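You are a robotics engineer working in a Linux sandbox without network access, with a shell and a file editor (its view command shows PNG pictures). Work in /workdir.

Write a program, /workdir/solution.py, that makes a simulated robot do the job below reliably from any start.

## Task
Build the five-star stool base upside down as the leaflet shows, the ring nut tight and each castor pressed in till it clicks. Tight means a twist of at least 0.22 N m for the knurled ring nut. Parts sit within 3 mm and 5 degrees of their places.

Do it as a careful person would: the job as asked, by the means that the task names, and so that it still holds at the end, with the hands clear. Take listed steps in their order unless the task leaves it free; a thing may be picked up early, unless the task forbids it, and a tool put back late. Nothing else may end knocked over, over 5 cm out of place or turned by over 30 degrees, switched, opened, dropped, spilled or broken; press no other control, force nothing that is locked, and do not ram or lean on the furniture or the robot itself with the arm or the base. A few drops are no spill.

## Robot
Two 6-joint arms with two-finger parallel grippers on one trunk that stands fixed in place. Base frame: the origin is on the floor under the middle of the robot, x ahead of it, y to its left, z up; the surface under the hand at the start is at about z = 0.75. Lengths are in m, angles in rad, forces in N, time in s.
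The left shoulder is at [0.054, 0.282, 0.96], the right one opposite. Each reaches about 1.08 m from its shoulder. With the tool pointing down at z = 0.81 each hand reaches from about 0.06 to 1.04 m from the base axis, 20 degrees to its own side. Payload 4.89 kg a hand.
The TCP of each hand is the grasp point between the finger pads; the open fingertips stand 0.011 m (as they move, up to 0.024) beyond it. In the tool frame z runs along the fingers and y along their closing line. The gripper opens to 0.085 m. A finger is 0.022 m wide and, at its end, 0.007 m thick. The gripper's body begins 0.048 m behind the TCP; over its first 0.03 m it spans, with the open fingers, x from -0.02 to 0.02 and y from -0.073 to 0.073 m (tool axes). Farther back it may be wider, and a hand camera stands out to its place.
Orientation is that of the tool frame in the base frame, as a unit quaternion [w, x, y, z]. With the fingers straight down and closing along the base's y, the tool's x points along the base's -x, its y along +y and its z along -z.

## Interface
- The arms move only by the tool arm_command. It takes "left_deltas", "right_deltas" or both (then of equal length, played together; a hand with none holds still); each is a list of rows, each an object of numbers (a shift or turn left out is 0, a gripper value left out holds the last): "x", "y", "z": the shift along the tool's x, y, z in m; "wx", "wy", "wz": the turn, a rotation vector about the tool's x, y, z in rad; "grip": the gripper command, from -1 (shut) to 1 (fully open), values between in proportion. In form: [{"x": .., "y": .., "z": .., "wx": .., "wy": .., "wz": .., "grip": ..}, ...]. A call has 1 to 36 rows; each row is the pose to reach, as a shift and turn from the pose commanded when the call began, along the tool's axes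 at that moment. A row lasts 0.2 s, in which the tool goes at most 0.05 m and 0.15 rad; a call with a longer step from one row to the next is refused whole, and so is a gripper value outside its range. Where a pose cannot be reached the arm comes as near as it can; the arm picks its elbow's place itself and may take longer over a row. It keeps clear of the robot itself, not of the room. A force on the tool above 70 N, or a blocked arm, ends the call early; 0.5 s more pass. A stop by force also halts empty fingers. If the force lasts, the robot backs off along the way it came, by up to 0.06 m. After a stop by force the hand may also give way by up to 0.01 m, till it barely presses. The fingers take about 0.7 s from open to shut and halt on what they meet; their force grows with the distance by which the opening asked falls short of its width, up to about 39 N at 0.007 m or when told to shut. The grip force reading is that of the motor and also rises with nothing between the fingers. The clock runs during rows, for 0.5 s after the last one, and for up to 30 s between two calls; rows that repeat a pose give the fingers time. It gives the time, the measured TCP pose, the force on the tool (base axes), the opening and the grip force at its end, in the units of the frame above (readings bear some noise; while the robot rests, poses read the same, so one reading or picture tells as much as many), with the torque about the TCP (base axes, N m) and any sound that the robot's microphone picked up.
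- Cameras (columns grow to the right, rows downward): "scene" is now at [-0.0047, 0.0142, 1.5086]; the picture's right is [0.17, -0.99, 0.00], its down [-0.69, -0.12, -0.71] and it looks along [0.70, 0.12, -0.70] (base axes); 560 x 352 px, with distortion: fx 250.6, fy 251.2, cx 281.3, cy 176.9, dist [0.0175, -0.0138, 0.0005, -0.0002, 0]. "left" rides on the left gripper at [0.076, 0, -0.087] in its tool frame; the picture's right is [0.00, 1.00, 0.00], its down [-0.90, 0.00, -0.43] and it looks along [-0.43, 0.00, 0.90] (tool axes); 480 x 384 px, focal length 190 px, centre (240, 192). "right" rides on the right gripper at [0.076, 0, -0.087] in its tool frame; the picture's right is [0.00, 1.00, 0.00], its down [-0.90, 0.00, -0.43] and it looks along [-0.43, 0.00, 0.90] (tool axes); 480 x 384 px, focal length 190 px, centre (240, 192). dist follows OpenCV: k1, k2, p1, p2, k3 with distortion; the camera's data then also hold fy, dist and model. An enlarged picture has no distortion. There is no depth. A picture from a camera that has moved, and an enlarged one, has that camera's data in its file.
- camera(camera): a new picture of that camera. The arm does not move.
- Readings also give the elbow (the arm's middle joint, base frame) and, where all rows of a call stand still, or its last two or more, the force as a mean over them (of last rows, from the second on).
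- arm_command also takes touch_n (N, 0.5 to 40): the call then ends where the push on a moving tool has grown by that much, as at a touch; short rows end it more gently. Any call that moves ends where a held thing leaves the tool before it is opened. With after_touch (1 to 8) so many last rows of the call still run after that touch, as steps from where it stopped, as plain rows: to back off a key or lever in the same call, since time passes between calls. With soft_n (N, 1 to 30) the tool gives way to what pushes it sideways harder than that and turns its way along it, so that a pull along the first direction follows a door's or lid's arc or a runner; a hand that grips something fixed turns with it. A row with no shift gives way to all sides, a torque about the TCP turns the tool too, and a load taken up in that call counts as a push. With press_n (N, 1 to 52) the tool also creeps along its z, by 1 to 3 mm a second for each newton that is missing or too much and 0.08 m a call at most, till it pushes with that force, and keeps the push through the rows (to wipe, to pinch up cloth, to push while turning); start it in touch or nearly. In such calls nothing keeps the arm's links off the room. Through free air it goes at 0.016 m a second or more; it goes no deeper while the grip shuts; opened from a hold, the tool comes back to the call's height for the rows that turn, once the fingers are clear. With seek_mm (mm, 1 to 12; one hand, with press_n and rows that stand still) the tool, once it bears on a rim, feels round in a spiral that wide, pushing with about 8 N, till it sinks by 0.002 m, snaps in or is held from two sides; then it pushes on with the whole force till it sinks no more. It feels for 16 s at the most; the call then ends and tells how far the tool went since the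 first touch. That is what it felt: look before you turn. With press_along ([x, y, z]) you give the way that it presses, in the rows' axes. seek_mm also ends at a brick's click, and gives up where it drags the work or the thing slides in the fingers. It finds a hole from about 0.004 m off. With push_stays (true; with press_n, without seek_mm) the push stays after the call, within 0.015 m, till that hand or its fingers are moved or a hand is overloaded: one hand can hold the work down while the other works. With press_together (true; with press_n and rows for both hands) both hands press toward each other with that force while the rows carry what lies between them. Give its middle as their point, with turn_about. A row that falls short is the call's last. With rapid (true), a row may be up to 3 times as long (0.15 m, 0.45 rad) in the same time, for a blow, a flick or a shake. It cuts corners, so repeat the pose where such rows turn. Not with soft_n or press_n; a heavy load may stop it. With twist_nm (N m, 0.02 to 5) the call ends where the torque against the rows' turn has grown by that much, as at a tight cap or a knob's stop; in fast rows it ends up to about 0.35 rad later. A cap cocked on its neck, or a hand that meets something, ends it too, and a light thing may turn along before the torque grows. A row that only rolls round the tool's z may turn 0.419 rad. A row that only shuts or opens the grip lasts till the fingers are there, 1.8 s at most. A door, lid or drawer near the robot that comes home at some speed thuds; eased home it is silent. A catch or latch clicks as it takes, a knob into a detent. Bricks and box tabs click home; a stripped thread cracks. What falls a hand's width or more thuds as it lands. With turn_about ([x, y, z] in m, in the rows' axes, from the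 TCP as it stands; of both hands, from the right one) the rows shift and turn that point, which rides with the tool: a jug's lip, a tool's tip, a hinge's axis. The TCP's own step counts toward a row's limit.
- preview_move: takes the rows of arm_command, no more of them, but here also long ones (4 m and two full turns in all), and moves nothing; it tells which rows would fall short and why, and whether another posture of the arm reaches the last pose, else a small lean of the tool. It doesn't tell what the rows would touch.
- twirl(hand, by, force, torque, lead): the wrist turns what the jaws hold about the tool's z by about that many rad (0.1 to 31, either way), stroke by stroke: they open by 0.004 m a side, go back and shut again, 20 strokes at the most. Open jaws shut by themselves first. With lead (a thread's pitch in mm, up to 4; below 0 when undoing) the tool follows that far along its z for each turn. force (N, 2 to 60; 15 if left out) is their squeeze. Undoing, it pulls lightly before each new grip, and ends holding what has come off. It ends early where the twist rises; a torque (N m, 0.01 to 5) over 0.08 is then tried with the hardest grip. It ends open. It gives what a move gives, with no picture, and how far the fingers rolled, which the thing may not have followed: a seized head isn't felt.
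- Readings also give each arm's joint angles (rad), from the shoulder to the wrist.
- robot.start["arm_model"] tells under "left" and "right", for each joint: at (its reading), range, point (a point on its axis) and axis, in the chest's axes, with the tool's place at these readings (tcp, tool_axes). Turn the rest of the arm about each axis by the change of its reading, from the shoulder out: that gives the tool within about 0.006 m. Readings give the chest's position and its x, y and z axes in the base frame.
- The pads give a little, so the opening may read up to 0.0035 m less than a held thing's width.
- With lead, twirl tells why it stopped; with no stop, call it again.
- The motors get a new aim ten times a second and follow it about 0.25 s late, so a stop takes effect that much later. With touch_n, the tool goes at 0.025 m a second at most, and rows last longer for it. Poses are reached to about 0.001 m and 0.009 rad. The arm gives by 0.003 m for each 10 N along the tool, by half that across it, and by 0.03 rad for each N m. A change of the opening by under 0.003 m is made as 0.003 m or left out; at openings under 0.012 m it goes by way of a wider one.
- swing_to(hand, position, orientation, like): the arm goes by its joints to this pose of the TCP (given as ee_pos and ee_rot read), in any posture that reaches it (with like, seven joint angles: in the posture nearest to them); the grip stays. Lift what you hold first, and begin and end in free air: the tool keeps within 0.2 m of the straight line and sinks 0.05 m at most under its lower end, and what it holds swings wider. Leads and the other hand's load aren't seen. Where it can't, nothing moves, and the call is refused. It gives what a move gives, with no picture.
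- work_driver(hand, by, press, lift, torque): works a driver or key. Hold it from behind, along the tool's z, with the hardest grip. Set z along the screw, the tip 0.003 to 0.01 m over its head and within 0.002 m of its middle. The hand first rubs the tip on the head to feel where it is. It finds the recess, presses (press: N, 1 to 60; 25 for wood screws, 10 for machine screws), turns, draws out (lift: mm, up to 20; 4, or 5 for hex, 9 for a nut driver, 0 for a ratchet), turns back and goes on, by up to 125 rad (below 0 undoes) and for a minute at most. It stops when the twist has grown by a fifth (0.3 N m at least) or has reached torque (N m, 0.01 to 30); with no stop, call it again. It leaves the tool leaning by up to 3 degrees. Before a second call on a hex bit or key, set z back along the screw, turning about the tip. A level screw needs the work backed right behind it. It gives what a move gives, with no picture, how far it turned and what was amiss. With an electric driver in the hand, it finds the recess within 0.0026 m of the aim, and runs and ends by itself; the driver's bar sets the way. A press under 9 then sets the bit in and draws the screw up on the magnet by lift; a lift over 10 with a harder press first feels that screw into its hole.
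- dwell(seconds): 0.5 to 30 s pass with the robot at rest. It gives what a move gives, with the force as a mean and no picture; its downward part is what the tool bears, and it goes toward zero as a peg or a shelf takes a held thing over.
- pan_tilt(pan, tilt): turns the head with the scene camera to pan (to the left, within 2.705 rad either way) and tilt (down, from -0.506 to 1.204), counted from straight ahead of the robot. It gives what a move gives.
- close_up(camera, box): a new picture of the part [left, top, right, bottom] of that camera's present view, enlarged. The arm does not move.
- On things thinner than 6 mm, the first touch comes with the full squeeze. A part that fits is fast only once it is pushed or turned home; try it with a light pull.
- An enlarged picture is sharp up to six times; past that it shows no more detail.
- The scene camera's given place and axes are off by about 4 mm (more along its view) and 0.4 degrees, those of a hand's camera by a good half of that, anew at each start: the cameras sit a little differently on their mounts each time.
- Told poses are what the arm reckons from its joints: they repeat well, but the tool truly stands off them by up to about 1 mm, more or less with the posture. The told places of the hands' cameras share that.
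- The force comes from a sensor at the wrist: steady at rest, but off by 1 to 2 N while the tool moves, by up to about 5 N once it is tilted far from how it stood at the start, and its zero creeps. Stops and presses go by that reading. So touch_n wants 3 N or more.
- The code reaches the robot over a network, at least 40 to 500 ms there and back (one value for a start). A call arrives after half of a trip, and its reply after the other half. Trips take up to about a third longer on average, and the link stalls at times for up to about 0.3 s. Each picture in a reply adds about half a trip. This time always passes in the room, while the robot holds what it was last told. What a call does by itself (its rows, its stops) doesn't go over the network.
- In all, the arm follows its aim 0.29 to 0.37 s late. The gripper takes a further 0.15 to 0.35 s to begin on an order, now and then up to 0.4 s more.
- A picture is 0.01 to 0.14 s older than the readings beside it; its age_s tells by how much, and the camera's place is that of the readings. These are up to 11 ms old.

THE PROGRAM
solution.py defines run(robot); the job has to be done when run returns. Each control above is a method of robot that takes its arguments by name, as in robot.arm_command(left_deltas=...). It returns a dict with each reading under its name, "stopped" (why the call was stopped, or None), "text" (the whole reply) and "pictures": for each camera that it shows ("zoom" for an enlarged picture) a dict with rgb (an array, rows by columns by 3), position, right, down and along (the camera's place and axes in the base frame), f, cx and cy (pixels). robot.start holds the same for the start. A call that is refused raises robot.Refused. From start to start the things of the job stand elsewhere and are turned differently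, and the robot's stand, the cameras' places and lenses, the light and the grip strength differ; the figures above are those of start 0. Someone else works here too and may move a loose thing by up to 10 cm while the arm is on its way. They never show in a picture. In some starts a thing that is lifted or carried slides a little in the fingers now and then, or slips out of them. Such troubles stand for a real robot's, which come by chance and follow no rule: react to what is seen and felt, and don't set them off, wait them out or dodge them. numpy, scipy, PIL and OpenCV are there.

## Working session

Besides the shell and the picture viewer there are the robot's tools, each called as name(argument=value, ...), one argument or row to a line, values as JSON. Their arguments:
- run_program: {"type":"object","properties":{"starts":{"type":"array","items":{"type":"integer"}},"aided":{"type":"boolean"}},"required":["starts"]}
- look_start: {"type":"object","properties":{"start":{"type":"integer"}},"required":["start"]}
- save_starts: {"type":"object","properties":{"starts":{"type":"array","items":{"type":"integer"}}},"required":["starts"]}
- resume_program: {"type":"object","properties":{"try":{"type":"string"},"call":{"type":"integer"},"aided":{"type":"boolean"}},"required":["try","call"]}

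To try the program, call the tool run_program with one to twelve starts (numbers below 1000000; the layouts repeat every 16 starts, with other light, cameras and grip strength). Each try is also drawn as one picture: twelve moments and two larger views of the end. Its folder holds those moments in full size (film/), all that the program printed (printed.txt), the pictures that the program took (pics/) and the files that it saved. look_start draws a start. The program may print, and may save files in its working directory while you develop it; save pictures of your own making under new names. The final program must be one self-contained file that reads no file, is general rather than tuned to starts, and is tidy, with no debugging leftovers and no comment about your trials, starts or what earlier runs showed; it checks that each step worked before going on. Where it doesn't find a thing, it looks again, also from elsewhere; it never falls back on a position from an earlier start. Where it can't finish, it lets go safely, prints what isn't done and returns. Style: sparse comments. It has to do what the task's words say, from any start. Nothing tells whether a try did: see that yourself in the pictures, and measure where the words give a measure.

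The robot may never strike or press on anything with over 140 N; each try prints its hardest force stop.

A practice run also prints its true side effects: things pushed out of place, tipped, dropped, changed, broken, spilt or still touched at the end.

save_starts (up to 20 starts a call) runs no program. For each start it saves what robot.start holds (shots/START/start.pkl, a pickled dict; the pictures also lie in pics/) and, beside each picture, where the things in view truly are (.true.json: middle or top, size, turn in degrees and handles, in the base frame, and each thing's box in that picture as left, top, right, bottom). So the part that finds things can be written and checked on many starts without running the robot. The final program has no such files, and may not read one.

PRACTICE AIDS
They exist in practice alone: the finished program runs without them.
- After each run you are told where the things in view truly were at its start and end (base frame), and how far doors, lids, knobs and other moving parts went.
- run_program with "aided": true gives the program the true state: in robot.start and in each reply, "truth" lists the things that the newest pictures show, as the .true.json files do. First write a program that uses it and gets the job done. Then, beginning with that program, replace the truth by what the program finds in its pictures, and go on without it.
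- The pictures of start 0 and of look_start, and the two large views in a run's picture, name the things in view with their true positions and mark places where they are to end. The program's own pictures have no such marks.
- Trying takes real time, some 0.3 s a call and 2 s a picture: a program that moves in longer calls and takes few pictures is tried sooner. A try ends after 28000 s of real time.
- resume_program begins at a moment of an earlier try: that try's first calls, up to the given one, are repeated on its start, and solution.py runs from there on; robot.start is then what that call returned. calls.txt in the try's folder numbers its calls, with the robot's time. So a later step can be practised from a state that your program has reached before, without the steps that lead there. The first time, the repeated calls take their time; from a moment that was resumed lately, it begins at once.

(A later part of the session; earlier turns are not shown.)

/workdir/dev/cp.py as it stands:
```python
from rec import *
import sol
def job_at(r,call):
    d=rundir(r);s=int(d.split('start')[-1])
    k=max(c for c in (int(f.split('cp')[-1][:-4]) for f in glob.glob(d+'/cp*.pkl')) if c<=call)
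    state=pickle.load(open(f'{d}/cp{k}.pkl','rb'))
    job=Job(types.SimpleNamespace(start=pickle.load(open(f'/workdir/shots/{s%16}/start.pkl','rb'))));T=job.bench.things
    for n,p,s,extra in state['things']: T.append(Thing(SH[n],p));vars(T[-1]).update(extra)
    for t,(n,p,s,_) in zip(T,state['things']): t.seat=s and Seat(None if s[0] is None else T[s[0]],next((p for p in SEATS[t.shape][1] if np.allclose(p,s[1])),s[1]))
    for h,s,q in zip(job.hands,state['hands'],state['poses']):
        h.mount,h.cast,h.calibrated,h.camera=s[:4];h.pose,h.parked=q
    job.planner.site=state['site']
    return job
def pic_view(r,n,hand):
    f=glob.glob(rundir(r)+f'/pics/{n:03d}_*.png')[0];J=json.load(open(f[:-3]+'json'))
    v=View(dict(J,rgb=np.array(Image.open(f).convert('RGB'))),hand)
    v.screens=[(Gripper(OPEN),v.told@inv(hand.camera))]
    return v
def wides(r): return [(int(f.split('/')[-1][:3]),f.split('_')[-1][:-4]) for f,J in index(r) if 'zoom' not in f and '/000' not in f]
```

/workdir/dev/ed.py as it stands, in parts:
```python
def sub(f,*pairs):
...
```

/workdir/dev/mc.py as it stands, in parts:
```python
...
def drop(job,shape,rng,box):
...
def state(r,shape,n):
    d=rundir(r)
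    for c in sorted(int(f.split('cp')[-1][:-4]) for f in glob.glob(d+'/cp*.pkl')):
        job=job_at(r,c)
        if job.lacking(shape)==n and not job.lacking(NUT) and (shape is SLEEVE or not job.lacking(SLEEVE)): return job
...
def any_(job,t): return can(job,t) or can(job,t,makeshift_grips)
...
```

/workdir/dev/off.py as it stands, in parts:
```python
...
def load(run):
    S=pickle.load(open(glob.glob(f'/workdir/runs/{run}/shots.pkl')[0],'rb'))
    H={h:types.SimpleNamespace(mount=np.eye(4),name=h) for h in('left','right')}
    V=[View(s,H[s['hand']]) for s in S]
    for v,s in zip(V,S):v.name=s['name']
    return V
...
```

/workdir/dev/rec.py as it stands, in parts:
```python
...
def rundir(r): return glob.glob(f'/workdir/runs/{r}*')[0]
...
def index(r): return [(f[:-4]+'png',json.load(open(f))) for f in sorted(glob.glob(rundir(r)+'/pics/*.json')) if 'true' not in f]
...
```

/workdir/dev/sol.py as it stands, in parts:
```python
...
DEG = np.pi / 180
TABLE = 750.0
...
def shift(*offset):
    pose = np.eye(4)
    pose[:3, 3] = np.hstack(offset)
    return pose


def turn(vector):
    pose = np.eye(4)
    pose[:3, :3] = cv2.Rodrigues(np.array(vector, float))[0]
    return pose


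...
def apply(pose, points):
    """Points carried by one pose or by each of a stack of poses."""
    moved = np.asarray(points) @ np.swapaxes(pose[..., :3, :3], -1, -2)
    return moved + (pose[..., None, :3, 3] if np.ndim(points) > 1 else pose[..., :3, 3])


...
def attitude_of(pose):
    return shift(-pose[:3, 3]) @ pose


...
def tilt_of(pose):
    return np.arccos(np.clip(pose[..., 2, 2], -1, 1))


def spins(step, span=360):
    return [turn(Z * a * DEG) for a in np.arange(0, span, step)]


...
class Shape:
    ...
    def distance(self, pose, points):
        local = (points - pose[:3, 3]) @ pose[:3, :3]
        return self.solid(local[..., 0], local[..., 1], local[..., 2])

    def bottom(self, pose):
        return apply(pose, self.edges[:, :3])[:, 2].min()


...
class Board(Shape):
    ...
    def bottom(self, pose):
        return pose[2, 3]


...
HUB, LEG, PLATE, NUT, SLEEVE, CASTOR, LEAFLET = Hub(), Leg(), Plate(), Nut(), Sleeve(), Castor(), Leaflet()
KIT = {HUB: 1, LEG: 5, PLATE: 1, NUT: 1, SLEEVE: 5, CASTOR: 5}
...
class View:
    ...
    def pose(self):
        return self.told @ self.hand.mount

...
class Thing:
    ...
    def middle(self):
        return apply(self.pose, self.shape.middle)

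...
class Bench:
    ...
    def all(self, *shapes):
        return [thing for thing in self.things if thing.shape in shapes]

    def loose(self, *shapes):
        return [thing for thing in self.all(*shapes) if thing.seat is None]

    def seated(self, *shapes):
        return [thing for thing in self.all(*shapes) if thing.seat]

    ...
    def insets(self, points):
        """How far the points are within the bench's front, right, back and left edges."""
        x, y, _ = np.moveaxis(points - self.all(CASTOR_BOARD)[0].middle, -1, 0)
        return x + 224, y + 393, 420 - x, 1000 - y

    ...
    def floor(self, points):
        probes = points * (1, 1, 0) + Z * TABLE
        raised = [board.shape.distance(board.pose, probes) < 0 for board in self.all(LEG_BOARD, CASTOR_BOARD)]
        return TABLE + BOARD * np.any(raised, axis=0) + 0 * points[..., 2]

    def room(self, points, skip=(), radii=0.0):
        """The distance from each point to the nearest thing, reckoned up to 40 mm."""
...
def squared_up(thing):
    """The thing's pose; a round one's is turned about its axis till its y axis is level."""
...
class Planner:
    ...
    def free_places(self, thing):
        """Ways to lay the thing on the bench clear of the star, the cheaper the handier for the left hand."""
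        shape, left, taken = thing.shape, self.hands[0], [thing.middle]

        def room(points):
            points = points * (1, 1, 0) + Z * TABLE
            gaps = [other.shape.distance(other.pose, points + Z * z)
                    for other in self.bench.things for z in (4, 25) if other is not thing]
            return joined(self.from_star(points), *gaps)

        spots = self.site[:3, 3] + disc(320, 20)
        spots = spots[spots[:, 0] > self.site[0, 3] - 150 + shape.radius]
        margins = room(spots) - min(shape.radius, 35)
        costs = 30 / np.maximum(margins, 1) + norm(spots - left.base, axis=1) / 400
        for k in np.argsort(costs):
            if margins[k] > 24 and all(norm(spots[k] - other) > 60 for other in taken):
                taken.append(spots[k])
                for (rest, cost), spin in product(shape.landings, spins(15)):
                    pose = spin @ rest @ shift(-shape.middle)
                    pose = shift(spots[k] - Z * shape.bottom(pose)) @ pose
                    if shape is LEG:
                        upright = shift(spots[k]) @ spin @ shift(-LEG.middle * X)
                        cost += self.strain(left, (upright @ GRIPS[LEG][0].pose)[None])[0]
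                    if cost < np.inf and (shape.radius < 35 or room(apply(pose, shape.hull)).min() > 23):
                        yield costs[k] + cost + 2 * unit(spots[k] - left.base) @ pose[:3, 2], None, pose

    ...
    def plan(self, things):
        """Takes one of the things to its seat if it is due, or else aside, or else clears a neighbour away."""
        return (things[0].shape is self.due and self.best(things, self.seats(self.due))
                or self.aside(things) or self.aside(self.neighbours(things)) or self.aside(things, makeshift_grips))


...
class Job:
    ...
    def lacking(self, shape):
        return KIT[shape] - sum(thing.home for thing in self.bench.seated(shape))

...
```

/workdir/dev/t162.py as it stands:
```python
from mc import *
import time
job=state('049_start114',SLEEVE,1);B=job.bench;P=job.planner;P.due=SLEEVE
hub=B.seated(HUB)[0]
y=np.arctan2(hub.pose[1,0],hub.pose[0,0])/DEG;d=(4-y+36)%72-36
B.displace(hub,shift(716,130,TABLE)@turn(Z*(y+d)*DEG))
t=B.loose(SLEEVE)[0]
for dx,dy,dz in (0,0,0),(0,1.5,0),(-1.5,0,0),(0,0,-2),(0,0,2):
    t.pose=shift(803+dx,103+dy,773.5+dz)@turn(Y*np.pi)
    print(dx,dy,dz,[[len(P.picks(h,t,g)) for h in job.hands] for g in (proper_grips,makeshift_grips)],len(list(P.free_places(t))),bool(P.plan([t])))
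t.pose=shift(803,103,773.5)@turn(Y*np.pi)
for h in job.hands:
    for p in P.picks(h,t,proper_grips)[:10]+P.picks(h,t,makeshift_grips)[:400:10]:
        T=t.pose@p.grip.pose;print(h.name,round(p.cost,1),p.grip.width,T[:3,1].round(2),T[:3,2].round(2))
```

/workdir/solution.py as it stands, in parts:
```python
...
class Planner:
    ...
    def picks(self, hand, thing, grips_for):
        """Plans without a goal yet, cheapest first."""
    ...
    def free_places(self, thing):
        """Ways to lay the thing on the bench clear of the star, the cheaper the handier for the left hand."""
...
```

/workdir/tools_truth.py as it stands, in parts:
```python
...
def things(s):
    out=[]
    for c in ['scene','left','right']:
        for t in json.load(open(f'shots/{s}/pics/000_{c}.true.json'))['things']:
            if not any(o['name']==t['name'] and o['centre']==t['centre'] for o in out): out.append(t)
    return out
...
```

```bash
cd /workdir/dev; cat > e1.py <<'EOF'
from ed import sub
sub('20', """    landings = [*zip(rests, (0, 5)), *((turn(Y * 108 * DEG) @ spin, 12) for spin in spins(30, 180))]
""", """    landings = [*zip(rests, (0, 5)), *((turn(Y * 108 * DEG) @ spin, 12) for spin in spins(30)), (rests[-1], 22)]
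""")
EOF
python3 e1.py; cat ed.py; grep -n "rests\[-1\], 22" sol.py ../solution.py; python3 t162.py | head -5
cat > mc3.py <<'EOF'
from mc import *
import time
def chain(job,t):
    P=job.planner;steps=[]
    for k in range(5):
        t0=time.time();p=P.plan([t]);dt=time.time()-t0
        if not p: return steps+['NONE' if any_(job,t) else 'nogrip']
        if p.seat: return steps+['seat']
        steps.append(f"{'' if p.thing is t else 'nb'}{tilt_of(p.goal)/DEG:.0f}");p.thing.pose=p.goal
        if p.thing is t and t.shape is SLEEVE and 100<tilt_of(p.goal)/DEG<120:
            q=squared_up(t);q=attitude_of(q)@turn(Y*-28*DEG)@shift(-SLEEVE.middle);t.pose=shift(*t.middle[:2],TABLE-SLEEVE.bottom(q))@q
        if p.thing is t and t.shape is CASTOR and 98<tilt_of(p.goal)/DEG<102:
            q=attitude_of(t.pose)@turn(Y*27*DEG)@shift(-CASTOR.middle);t.pose=shift(*t.middle[:2],TABLE-CASTOR.bottom(q))@q
    return steps+['LOOP']
def one(a):
    r,name,N=a;shape=SH[name];rng=np.random.default_rng(int(r[-3:])+7);job=state(r,shape,1);B=job.bench;P=job.planner;P.due=shape;out=[]
    hub=B.seated(HUB)[0];p=hub.pose
    B.things=[x for x in B.things if x.seat or x.shape is not shape];keep=[(x,x.pose.copy()) for x in B.things]
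    for k in range(N):
        t=drop(job,shape,rng,((p[0,3]-130,p[0,3]+130),(p[1,3]-130,p[1,3]+130)) if k%2 else ((540,1040),(-300,p[1,3]+260)));B.things.append(t)
        info=(*t.middle[:2],min(o.shape.distance(o.pose,t.hull).min() for o in B.seated(*KIT)),norm((t.middle-hub.middle)[:2]),tilt_of(t.pose)/DEG);pose=t.pose.copy()
        out.append((k%2,' '.join(chain(job,t)),np.round(info).astype(int).tolist(),r,pose));B.things.remove(t)
        for x,q in keep: x.pose=q.copy()
    return out
if __name__=='__main__':
  from collections import Counter
  for name in sys.argv[2:]:
    A=sum(mp.Pool(2).map(one,[(f'049_start{s}',name,int(sys.argv[1])) for s in (109,110,111,112,113,114,115,117,118,119)]),[])
    pickle.dump(A,open(f'/tmp/mc3_{name}.pkl','wb'))
    for near in 0,1: print(name,'near' if near else 'wide',Counter(a[1] for a in A if a[0]==near).most_common())
    for a in A:
        if not a[1].endswith('seat'): print(a[:3])
EOF
time timeout 560 python3 mc3.py 24 sleeve
```

```text
def sub(f,*pairs):
    f='/workdir/src/'+f
    import glob; f=glob.glob(f+'*')[0]
    s=open(f).read()
    for a,b in zip(pairs[::2],pairs[1::2]):
        if isinstance(a,tuple):
            assert s.count(a[0])==1,(f,a,s.count(a[0]))
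            i=s.index(a[0]);j=s.index(a[1],i) if a[1] else len(s);s=s[:i]+b+s[j:];continue
        assert s.count(a)==1,(f,a,s.count(a))
        s=s.replace(a,b)
    open(f,'w').write(s)
0 0 0 [[17, 19], [89, 77]] 6840 True
0 1.5 0 [[17, 19], [66, 58]] 6840 True
-1.5 0 0 [[17, 19], [83, 71]] 6840 True
0 0 -2 [[17, 19], [54, 44]] 6840 True
0 0 2 [[17, 19], [131, 114]] 6840 True
sleeve wide [('80 0 seat', 38), ('0 seat', 37), ('seat', 22), ('108 0 seat', 19), ('nb90 80 0 seat', 1), ('180 108 0 seat', 1), ('nb90 108 0 seat', 1), ('nb90 0 seat', 1)]
sleeve near [('0 seat', 43), ('80 0 seat', 40), ('seat', 17), ('108 0 seat', 16), ('nogrip', 4)]
(1, 'nogrip', [809, 193, 5, 79, 0])
(1, 'nogrip', [674, 199, 2, 82, 180])
(1, 'nogrip', [795, 140, 4, 78, 80])
(1, 'nogrip', [788, 143, 1, 71, 80])
real	3m52.367s
user	6m13.050s
sys	0m18.174s
```

```bash
cd /workdir/dev; time timeout 570 python3 mc3.py 24 castor
```

```text
castor wide [('seat', 52), ('90 seat', 39), ('108 seat', 15), ('73 seat', 13), ('nogrip', 1)]
castor near [('seat', 40), ('90 seat', 39), ('108 seat', 29), ('73 seat', 12)]
(0, 'nogrip', [797, 182, 2, 85, 90])
real	4m12.713s
user	7m13.557s
sys	0m0.616s
```

```bash
cd /workdir/dev; cat > mc4.py <<'EOF'
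from mc import *
def state2(r,shape,n):
    d=rundir(r);order=list(KIT)
    for c in sorted(int(f.split('cp')[-1][:-4]) for f in glob.glob(d+'/cp*.pkl')):
        job=job_at(r,c)
        if job.lacking(shape)==n and not any(job.lacking(s) for s in order[:order.index(shape)]) and job.bench.loose(shape): return job
def drop2(job,shape,rng,box):
    b=job.bench
    roll=rng.choice({LEG:[0,84,-84,180],PLATE:[0,0,180],NUT:[0],HUB:[0]}[shape])
    for _ in range(5000):
        m=np.array([rng.uniform(*box[0]),rng.uniform(*box[1]),0])
        pose=turn(Z*rng.uniform(0,7))@turn(X*roll*DEG)@shift(-shape.middle)
        pose=shift(m[0],m[1],b.floor(m)-shape.bottom(pose))@pose
        H=apply(pose,shape.edges[:,:3])
        pose=shift(Z*-(H[:,2]-b.floor(H)).min())@pose;H=apply(pose,shape.edges[:,:3])
        if b.room(H+Z*2).min()>0.5 and min(map(np.min,b.insets(H)))>5 and all(shape.distance(pose,o.hull).min()>0 for o in b.all(*KIT)):
            return Thing(shape,pose)
def chain(job,t):
    P=job.planner;steps=[]
    for k in range(6):
        p=P.plan([t])
        if not p: return steps+['NONE' if any_(job,t) else 'nogrip']
        if p.seat: return steps+['seat']
        a=tilt_of(p.goal)/DEG
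        steps.append(f"{'' if p.thing is t else 'nb'}{a:.0f}");u=p.thing;u.pose=p.goal
        if u.shape is LEG and a>5:
            s=np.sign(p.goal[2,1]);q=attitude_of(u.pose)@turn(X*-s*(31 if a<90 else 44)*DEG)@shift(-LEG.middle);u.pose=shift(*u.middle[:2],TABLE-LEG.bottom(q))@q
    return steps+['LOOP']
def one(a):
    r,name,N=a;shape=SH[name];rng=np.random.default_rng(int(r[-3:])+7);job=state2(r,shape,1 if shape is not LEG else 1+int(r[-3:])%4);B=job.bench;P=job.planner;P.due=shape;out=[]
    hub=B.seated(HUB)[0];p=hub.pose
    B.things.remove(B.loose(shape)[0]);keep=[(x,x.pose.copy()) for x in B.things]
    for k in range(N):
        t=drop2(job,shape,rng,((600,960),(p[1,3]-130,p[1,3]+400)));B.things.append(t)
        info=(*t.middle[:2],min(o.shape.distance(o.pose,t.hull).min() for o in B.seated(*KIT)),norm((t.middle-hub.middle)[:2]),tilt_of(t.pose)/DEG);pose=t.pose.copy()
        out.append((round(info[-1]),' '.join(chain(job,t)),np.round(info).astype(int).tolist(),r,pose));B.things.remove(t)
        for x,q in keep: x.pose=q.copy()
    return out
if __name__=='__main__':
  from collections import Counter
  for name in sys.argv[2:]:
    A=sum(mp.Pool(2).map(one,[(f'049_start{s}',name,int(sys.argv[1])) for s in (109,110,111,112,113,114,115,117,118,119)]),[])
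    pickle.dump(A,open(f'/tmp/mc4_{name}.pkl','wb'))
    for tilt in sorted({a[0] for a in A}): print(name,tilt,Counter(a[1] for a in A if a[0]==tilt).most_common(),flush=True)
    for a in [a for a in A if not a[1].endswith('seat')][:12]: print(a[:3])
EOF
time timeout 570 python3 mc4.py 12 leg "ring nut" "retaining plate"
```

```text
leg 0 [('seat', 23), ('0 seat', 5)]
leg 84 [('31 seat', 52), ('128 31 seat', 3), ('128 NONE', 1), ('NONE', 1)]
leg 180 [('128 31 seat', 24), ('128 128 31 seat', 5), ('128 NONE', 5), ('NONE', 1)]
(180, '128 NONE', [836, 488, 245, 388, 180])
(180, '128 NONE', [812, 225, 26, 144, 180])
(84, '128 NONE', [958, 89, 15, 247, 84])
(180, '128 NONE', [602, 383, 135, 285, 180])
(180, '128 NONE', [808, 448, 237, 341, 180])
(180, 'NONE', [910, 230, 71, 226, 180])
(180, '128 NONE', [877, 212, 41, 188, 180])
(84, 'NONE', [927, 196, 50, 227, 84])
ring nut 0 [('seat', 120)]
retaining plate 0 [('seat', 68)]
retaining plate 180 [('nogrip', 48), ('nb0 nogrip', 4)]
(180, 'nogrip', [783, 581, 109, 361, 180])
(180, 'nogrip', [613, 411, 17, 222, 180])
(180, 'nogrip', [877, 416, 22, 240, 180])
(180, 'nb0 nogrip', [918, 102, 58, 222, 180])
(180, 'nogrip', [854, 600, 45, 297, 180])
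(180, 'nogrip', [615, 584, 82, 276, 180])
(180, 'nogrip', [628, 631, 130, 315, 180])
(180, 'nogrip', [789, 716, 137, 390, 180])
(180, 'nb0 nogrip', [659, 584, 80, 261, 180])
(180, 'nogrip', [769, 589, 12, 262, 180])
(180, 'nogrip', [626, 525, 127, 311, 180])
(180, 'nogrip', [712, 480, 34, 250, 180])
real	1m56.839s
user	3m31.021s
sys	0m1.093s
```

```bash
cd /workdir; cat runs/*/printed.txt | grep -o "a [a-z ]* \(slipped out\|shifted\)" | sort | uniq -c; echo; grep -l "retaining plate slipped\|retaining plate shifted" runs/*/printed.txt | while read f; do echo $f $(grep -c "plate" $f) $(tail -1 $f | cut -c1-120); done; echo; grep -H "^Not done" runs/0[3-6]*/printed.txt | cut -c1-170; sed -n 660,676p solution.py; sed -n 690,708p solution.py; cat dev/hooks.py | sed -n 20,70p; ls dev/*.py | tr '\n' ' '; cat dev/full.py
```

```text
      3 a castor shifted
     21 a castor slipped out
      4 a hub slipped out
     19 a leg slipped out
      7 a retaining plate slipped out
      1 a ring nut slipped out
      2 a sleeve shifted
      6 a sleeve slipped out

runs/022_start14/printed.txt 1 The base is built.
runs/029_start60/printed.txt 1 The base is built.
runs/029_start66/printed.txt 1 The base is built.
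runs/038_start95/printed.txt 1 The base is built.
runs/041_start15006/printed.txt 1 The base is built.
runs/050_start125/printed.txt 1 The base is built.
runs/065_start155/printed.txt 1 The base is built.

runs/049_start116/printed.txt:Not done: fitting 1 x hub, fitting 5 x leg, fitting 1 x retaining plate, fitting 1 x ring nut, fitting 5 x sleeve, fitting 5 x castor
runs/050_start124/printed.txt:Not done: fitting 1 x castor
runs/051_start142/printed.txt:Not done: fitting 1 x sleeve, fitting 5 x castor
runs/065_start162/printed.txt:Not done: fitting 1 x sleeve, fitting 5 x castor
            kept.append(match)
            if len(kept) == count:
                break
    return kept


def best_of(matches):
    return max(matches, key=lambda match: match.weight, default=Match())


def track(shape, views, attitudes, places, spread=FREE, tries=3):
    """The best match among these attitudes and places of the part's middle, refined."""
    rough = propose(shape, views[0], [(attitude, places) for attitude in attitudes], 0.45 * shape.grain)
    return best_of(fit(shape, match.pose, views, spread) for match in distinct(shape, rough, tries))


def settle(shape, match, views, spread=FREE):
            match = twin
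        if match.weight <= 1.05 * before.weight:
            break
    return match


def pivoted(shape, pose, tool, views):
    """The best match of a held part, which may have slid and turned between the pads, or a castor on its axle."""
    hinges = [(apply(tool, Z * 12), tool[:3, 1])]
    if shape is CASTOR and abs(pose[:3, 1] @ tool[:3, 1]) < 0.9:
        hinges.append((apply(pose, shape.middle), pose[:3, 1]))
    turned = [about(point, axis * angle * DEG) @ pose for point, axis in hinges for angle in range(-33, 34, 6)]
    steady = fit(shape, pose, views)
    match = best_of([steady] + [fit(shape, start, views) for start in turned])
    if match.score < 0.8:
        places = apply(shift(apply(pose, shape.middle)) @ attitude_of(views[0].pose), disc(14, 0.6 * shape.grain))
        slid = track(shape, views, map(attitude_of, turned), places, tries=4)
        match = settle(shape, best_of([match, slid]), views)
    doubt = 0.05 + 0.3 * norm(bend(match.pose[:3, 2], steady.pose[:3, 2]))
View.__init__ = _view_init
class Spy:
    def __init__(s, r): s._r = r; s.start = r.start; s.Refused = r.Refused
    def __getattr__(s, n):
        def f(**k):
            CALLS[0] += 1
            out = getattr(s._r, n)(**k)
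            CLOCK[0] = out.get('clock', CLOCK[0])
            if out.get('stopped'): log('   STOP', n, out['stopped'].replace('the force on the tool changed by as much as was asked', 'TOUCH').split('; the commanded pose now')[0][:400])
            extra = {k: v for k, v in out.items() if k not in s._r.start and k not in ('stopped', 'text', 'pictures', 'truth', 'taken') and not any(w in k for w in ('mean force', 'joints allow', 'of its own', 'stopped in row', '_ee_', 'contact_force', 'wrist_torque', 'finger_gap', 'grasp_force', 'joint angles', 'elbow', 'chest', 'head pan', 'clock'))}
            if extra: log('   EXTRA', n, str(extra)[:400])
            if 'truth' in out and n in ('camera', 'close_up'):
                TRUTH.append((CALLS[0], out['truth'])); pickle.dump(TRUTH, open('truth.pkl', 'wb'))
            return out
        return f
def checkpoint(job, name=''):
    T = job.bench.things
    state = dict(things=[(t.shape.name, t.pose, t.seat and (t.seat.parent and T.index(t.seat.parent), t.seat.place), {k: v for k, v in vars(t).items() if k not in ('shape', 'pose', 'seat')}) for t in T],
                 hands=[(h.mount, h.cast, h.calibrated, h.camera, {k: v for k, v in h.lens.items() if k != 'rgb'}) for h in job.hands], site=job.planner.site, poses=[(h.pose, h.parked) for h in job.hands], call=CALLS[0])
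    pickle.dump(state, open('cp%d.pkl' % CALLS[0], 'wb'))
def restore(robot, blob):
    state = pickle.loads(base64.b64decode(blob)); CALLS[0] = state['call']; log('RESUMED', CALLS[0])
    robot.start = dict(robot.start, pictures={n: dict(h[4], rgb=np.zeros((384, 480, 3))) for n, h in zip(('left', 'right'), state['hands'])})
    job = Job(robot); T = job.bench.things
    for n, p, s, extra in state['things']: T.append(Thing(SHAPES[n], p)); vars(T[-1]).update(extra)
    for t, (n, p, s, _) in zip(T, state['things']): t.seat = s and Seat(None if s[0] is None else T[s[0]], s[1])
    for h, s in zip(job.hands, state['hands']):
        h.mount, h.cast, h.calibrated, h.camera = s[:4]
    return job
dev/base.py dev/boss.py dev/cal.py dev/cp.py dev/dimfit.py dev/dry.py dev/dry2.py dev/dry3.py dev/e1.py dev/ed.py dev/f1.py dev/f2.py dev/f3.py dev/f4.py dev/f5.py dev/f6.py dev/flip.py dev/full.py dev/hooks.py dev/legs.py dev/mc.py dev/mc2.py dev/mc3.py dev/mc4.py dev/mk.py dev/nut.py dev/off.py dev/p1.py dev/p2.py dev/p3.py dev/p4.py dev/q.py dev/rec.py dev/rs.py dev/s1.py dev/s2.py dev/s3.py dev/s4.py dev/s5.py dev/seq.py dev/sheet.py dev/shots.py dev/show.py dev/sol.py dev/stem.py dev/surv.py dev/t1.py dev/t10.py dev/t11.py dev/t12.py dev/t124.py dev/t127.py dev/t13.py dev/t14.py dev/t162.py dev/t2.py dev/t3.py dev/t4.py dev/t5.py dev/t6.py dev/t7.py dev/t8.py dev/t9.py dev/thub.py dev/top.py dev/v0.py dev/v1.py dev/v2.py dev/yaws.py _run = run
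def run(robot):
    t = time.time(); _run(Spy(robot)); log('END real', time.time() - t)
```

```bash
cd /workdir/dev; cat > t163.py <<'EOF'
from mc4 import *
from collections import Counter
A=pickle.load(open('/tmp/mc4_leg.pkl','rb'))
for a in A:
    if a[1].endswith('seat'): continue
    r=a[3];job=state2(r,LEG,1+int(r[-3:])%4);B=job.bench;P=job.planner;P.due=LEG
    B.things.remove(B.loose(LEG)[0]);t=Thing(LEG,a[4].copy());B.things.append(t)
    print(a[:4],chain(job,t),t.middle.round(),t.pose[:3,0].round(2),round(tilt_of(t.pose)/DEG))
    G=list(P.free_places(t))
    print('   picks',[len(P.picks(h,t,proper_grips)) for h in job.hands],'goals',Counter((*apply(g[2],LEG.middle)[:2].round().astype(int).tolist(),round(np.arctan2(g[2][1,0],g[2][0,0])/DEG)) for g in G), len(B.loose(LEG)))
EOF
python3 t163.py; sed -n 986,1012p ../solution.py
```

```text
(180, '128 NONE', [836, 488, 245, 388, 180], '049_start117') ['128', 'NONE'] [911. 220. 767.] [1. 0. 0.] 84
   picks [9, 0] goals Counter() 2
(180, '128 NONE', [812, 225, 26, 144, 180], '049_start117') ['128', 'NONE'] [931. 220. 767.] [1. 0. 0.] 84
   picks [9, 0] goals Counter() 2
(84, '128 NONE', [958, 89, 15, 247, 84], '049_start117') ['128', 'NONE'] [911. 220. 767.] [ 0.5  -0.87  0.  ] 84
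   picks [18, 0] goals Counter() 2
(180, '128 NONE', [602, 383, 135, 285, 180], '049_start117') ['128', 'NONE'] [911. 220. 767.] [1. 0. 0.] 84
   picks [9, 0] goals Counter() 2
(180, '128 NONE', [808, 448, 237, 341, 180], '049_start117') ['128', 'NONE'] [911. 220. 767.] [1. 0. 0.] 84
   picks [9, 0] goals Counter() 2
(180, 'NONE', [910, 230, 71, 226, 180], '049_start117') ['NONE'] [910. 230. 758.] [ 0.93 -0.37  0.  ] 180
   picks [18, 0] goals Counter() 2
(180, '128 NONE', [877, 212, 41, 188, 180], '049_start117') ['128', 'NONE'] [951. 220. 767.] [ 0.71 -0.71  0.  ] 84
   picks [16, 0] goals Counter() 2
(84, 'NONE', [927, 196, 50, 227, 84], '049_start117') ['NONE'] [927. 196. 767.] [ 0.74 -0.67  0.  ] 84
   picks [18, 0] goals Counter() 2
        self.stopped = reply.get('stopped') or any('out of reach' in remark for remark in reply)
        self.clicked = any(sound in str(reply.get('heard')) for sound in ('snap', 'click'))
        if self.load:
            self.load.pose = self.pose @ self.hold

    def wrist(self, origins, axes):
        """The wrist's middle, the axis of the arm's pitch joints, and that of its fifth joint."""
        wrist = origins - 242 * axes - self.base
        bearing = (np.arctan2(wrist[:, 1], wrist[:, 0])
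                   + self.side * np.arcsin(np.minimum(134 / norm(wrist[:, :2], axis=1), 1)))
        pitch = np.column_stack([-np.sin(bearing), np.cos(bearing), 0 * bearing])
        return wrist, pitch, unit(np.cross(axes, pitch))

    def posture(self, poses):
        """For a stack of poses: the reach to spare, the last joint's angle, and points of the links."""
        x, z = poses[:, :3, 0], poses[:, :3, 2]
        wrist, pitch, fifth = self.wrist(poses[:, :3, 3], z)
        crook = wrist - 100 * fifth
        end = crook + 134 * self.side * pitch
        span = norm(end, axis=1, keepdims=True)
        elbow = end / 2 + np.cross(end / span, pitch) * np.sqrt(np.maximum(408.5 ** 2 - span ** 2 / 4, 0))
        links = [wrist, crook, (crook + end) / 2, end, (3 * end + elbow) / 4, (end + elbow) / 2]
        roll = np.arctan2((np.cross(z, fifth) * x).sum(axis=1), -(fifth * x).sum(axis=1))
        return Posture(817 - span[:, 0], roll, np.stack(links, axis=1) + self.base)

    def route(self, goal):
        """Close-set poses from here to the goal, within the last joint's range."""
```

```bash
cd /workdir/dev; cat > e1.py <<'EOF'
from ed import sub
sub('60', "thing.shape, self.hands[0], [thing.middle]", "thing.shape, self.hands[0], []",
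"""        costs = 30 / np.maximum(margins, 1) + norm(spots - left.base, axis=1) / 400
""", """        costs = 30 / np.maximum(margins, 1) + norm(spots - left.base, axis=1) / 400
        costs[norm(spots - thing.middle, axis=1) < 60] += 40
""")
EOF
python3 e1.py; time timeout 570 python3 mc4.py 30 leg
```

```text
leg 0 [('seat', 66), ('0 seat', 7)]
leg 84 [('31 seat', 131), ('128 31 seat', 11)]
leg 180 [('128 31 seat', 73), ('128 128 31 seat', 10), ('NONE', 2)]
(180, 'NONE', [921, 5, 117, 237, 180])
(180, 'NONE', [960, 237, 22, 273, 180])
real	4m15.451s
user	7m5.406s
sys	0m0.127s
```

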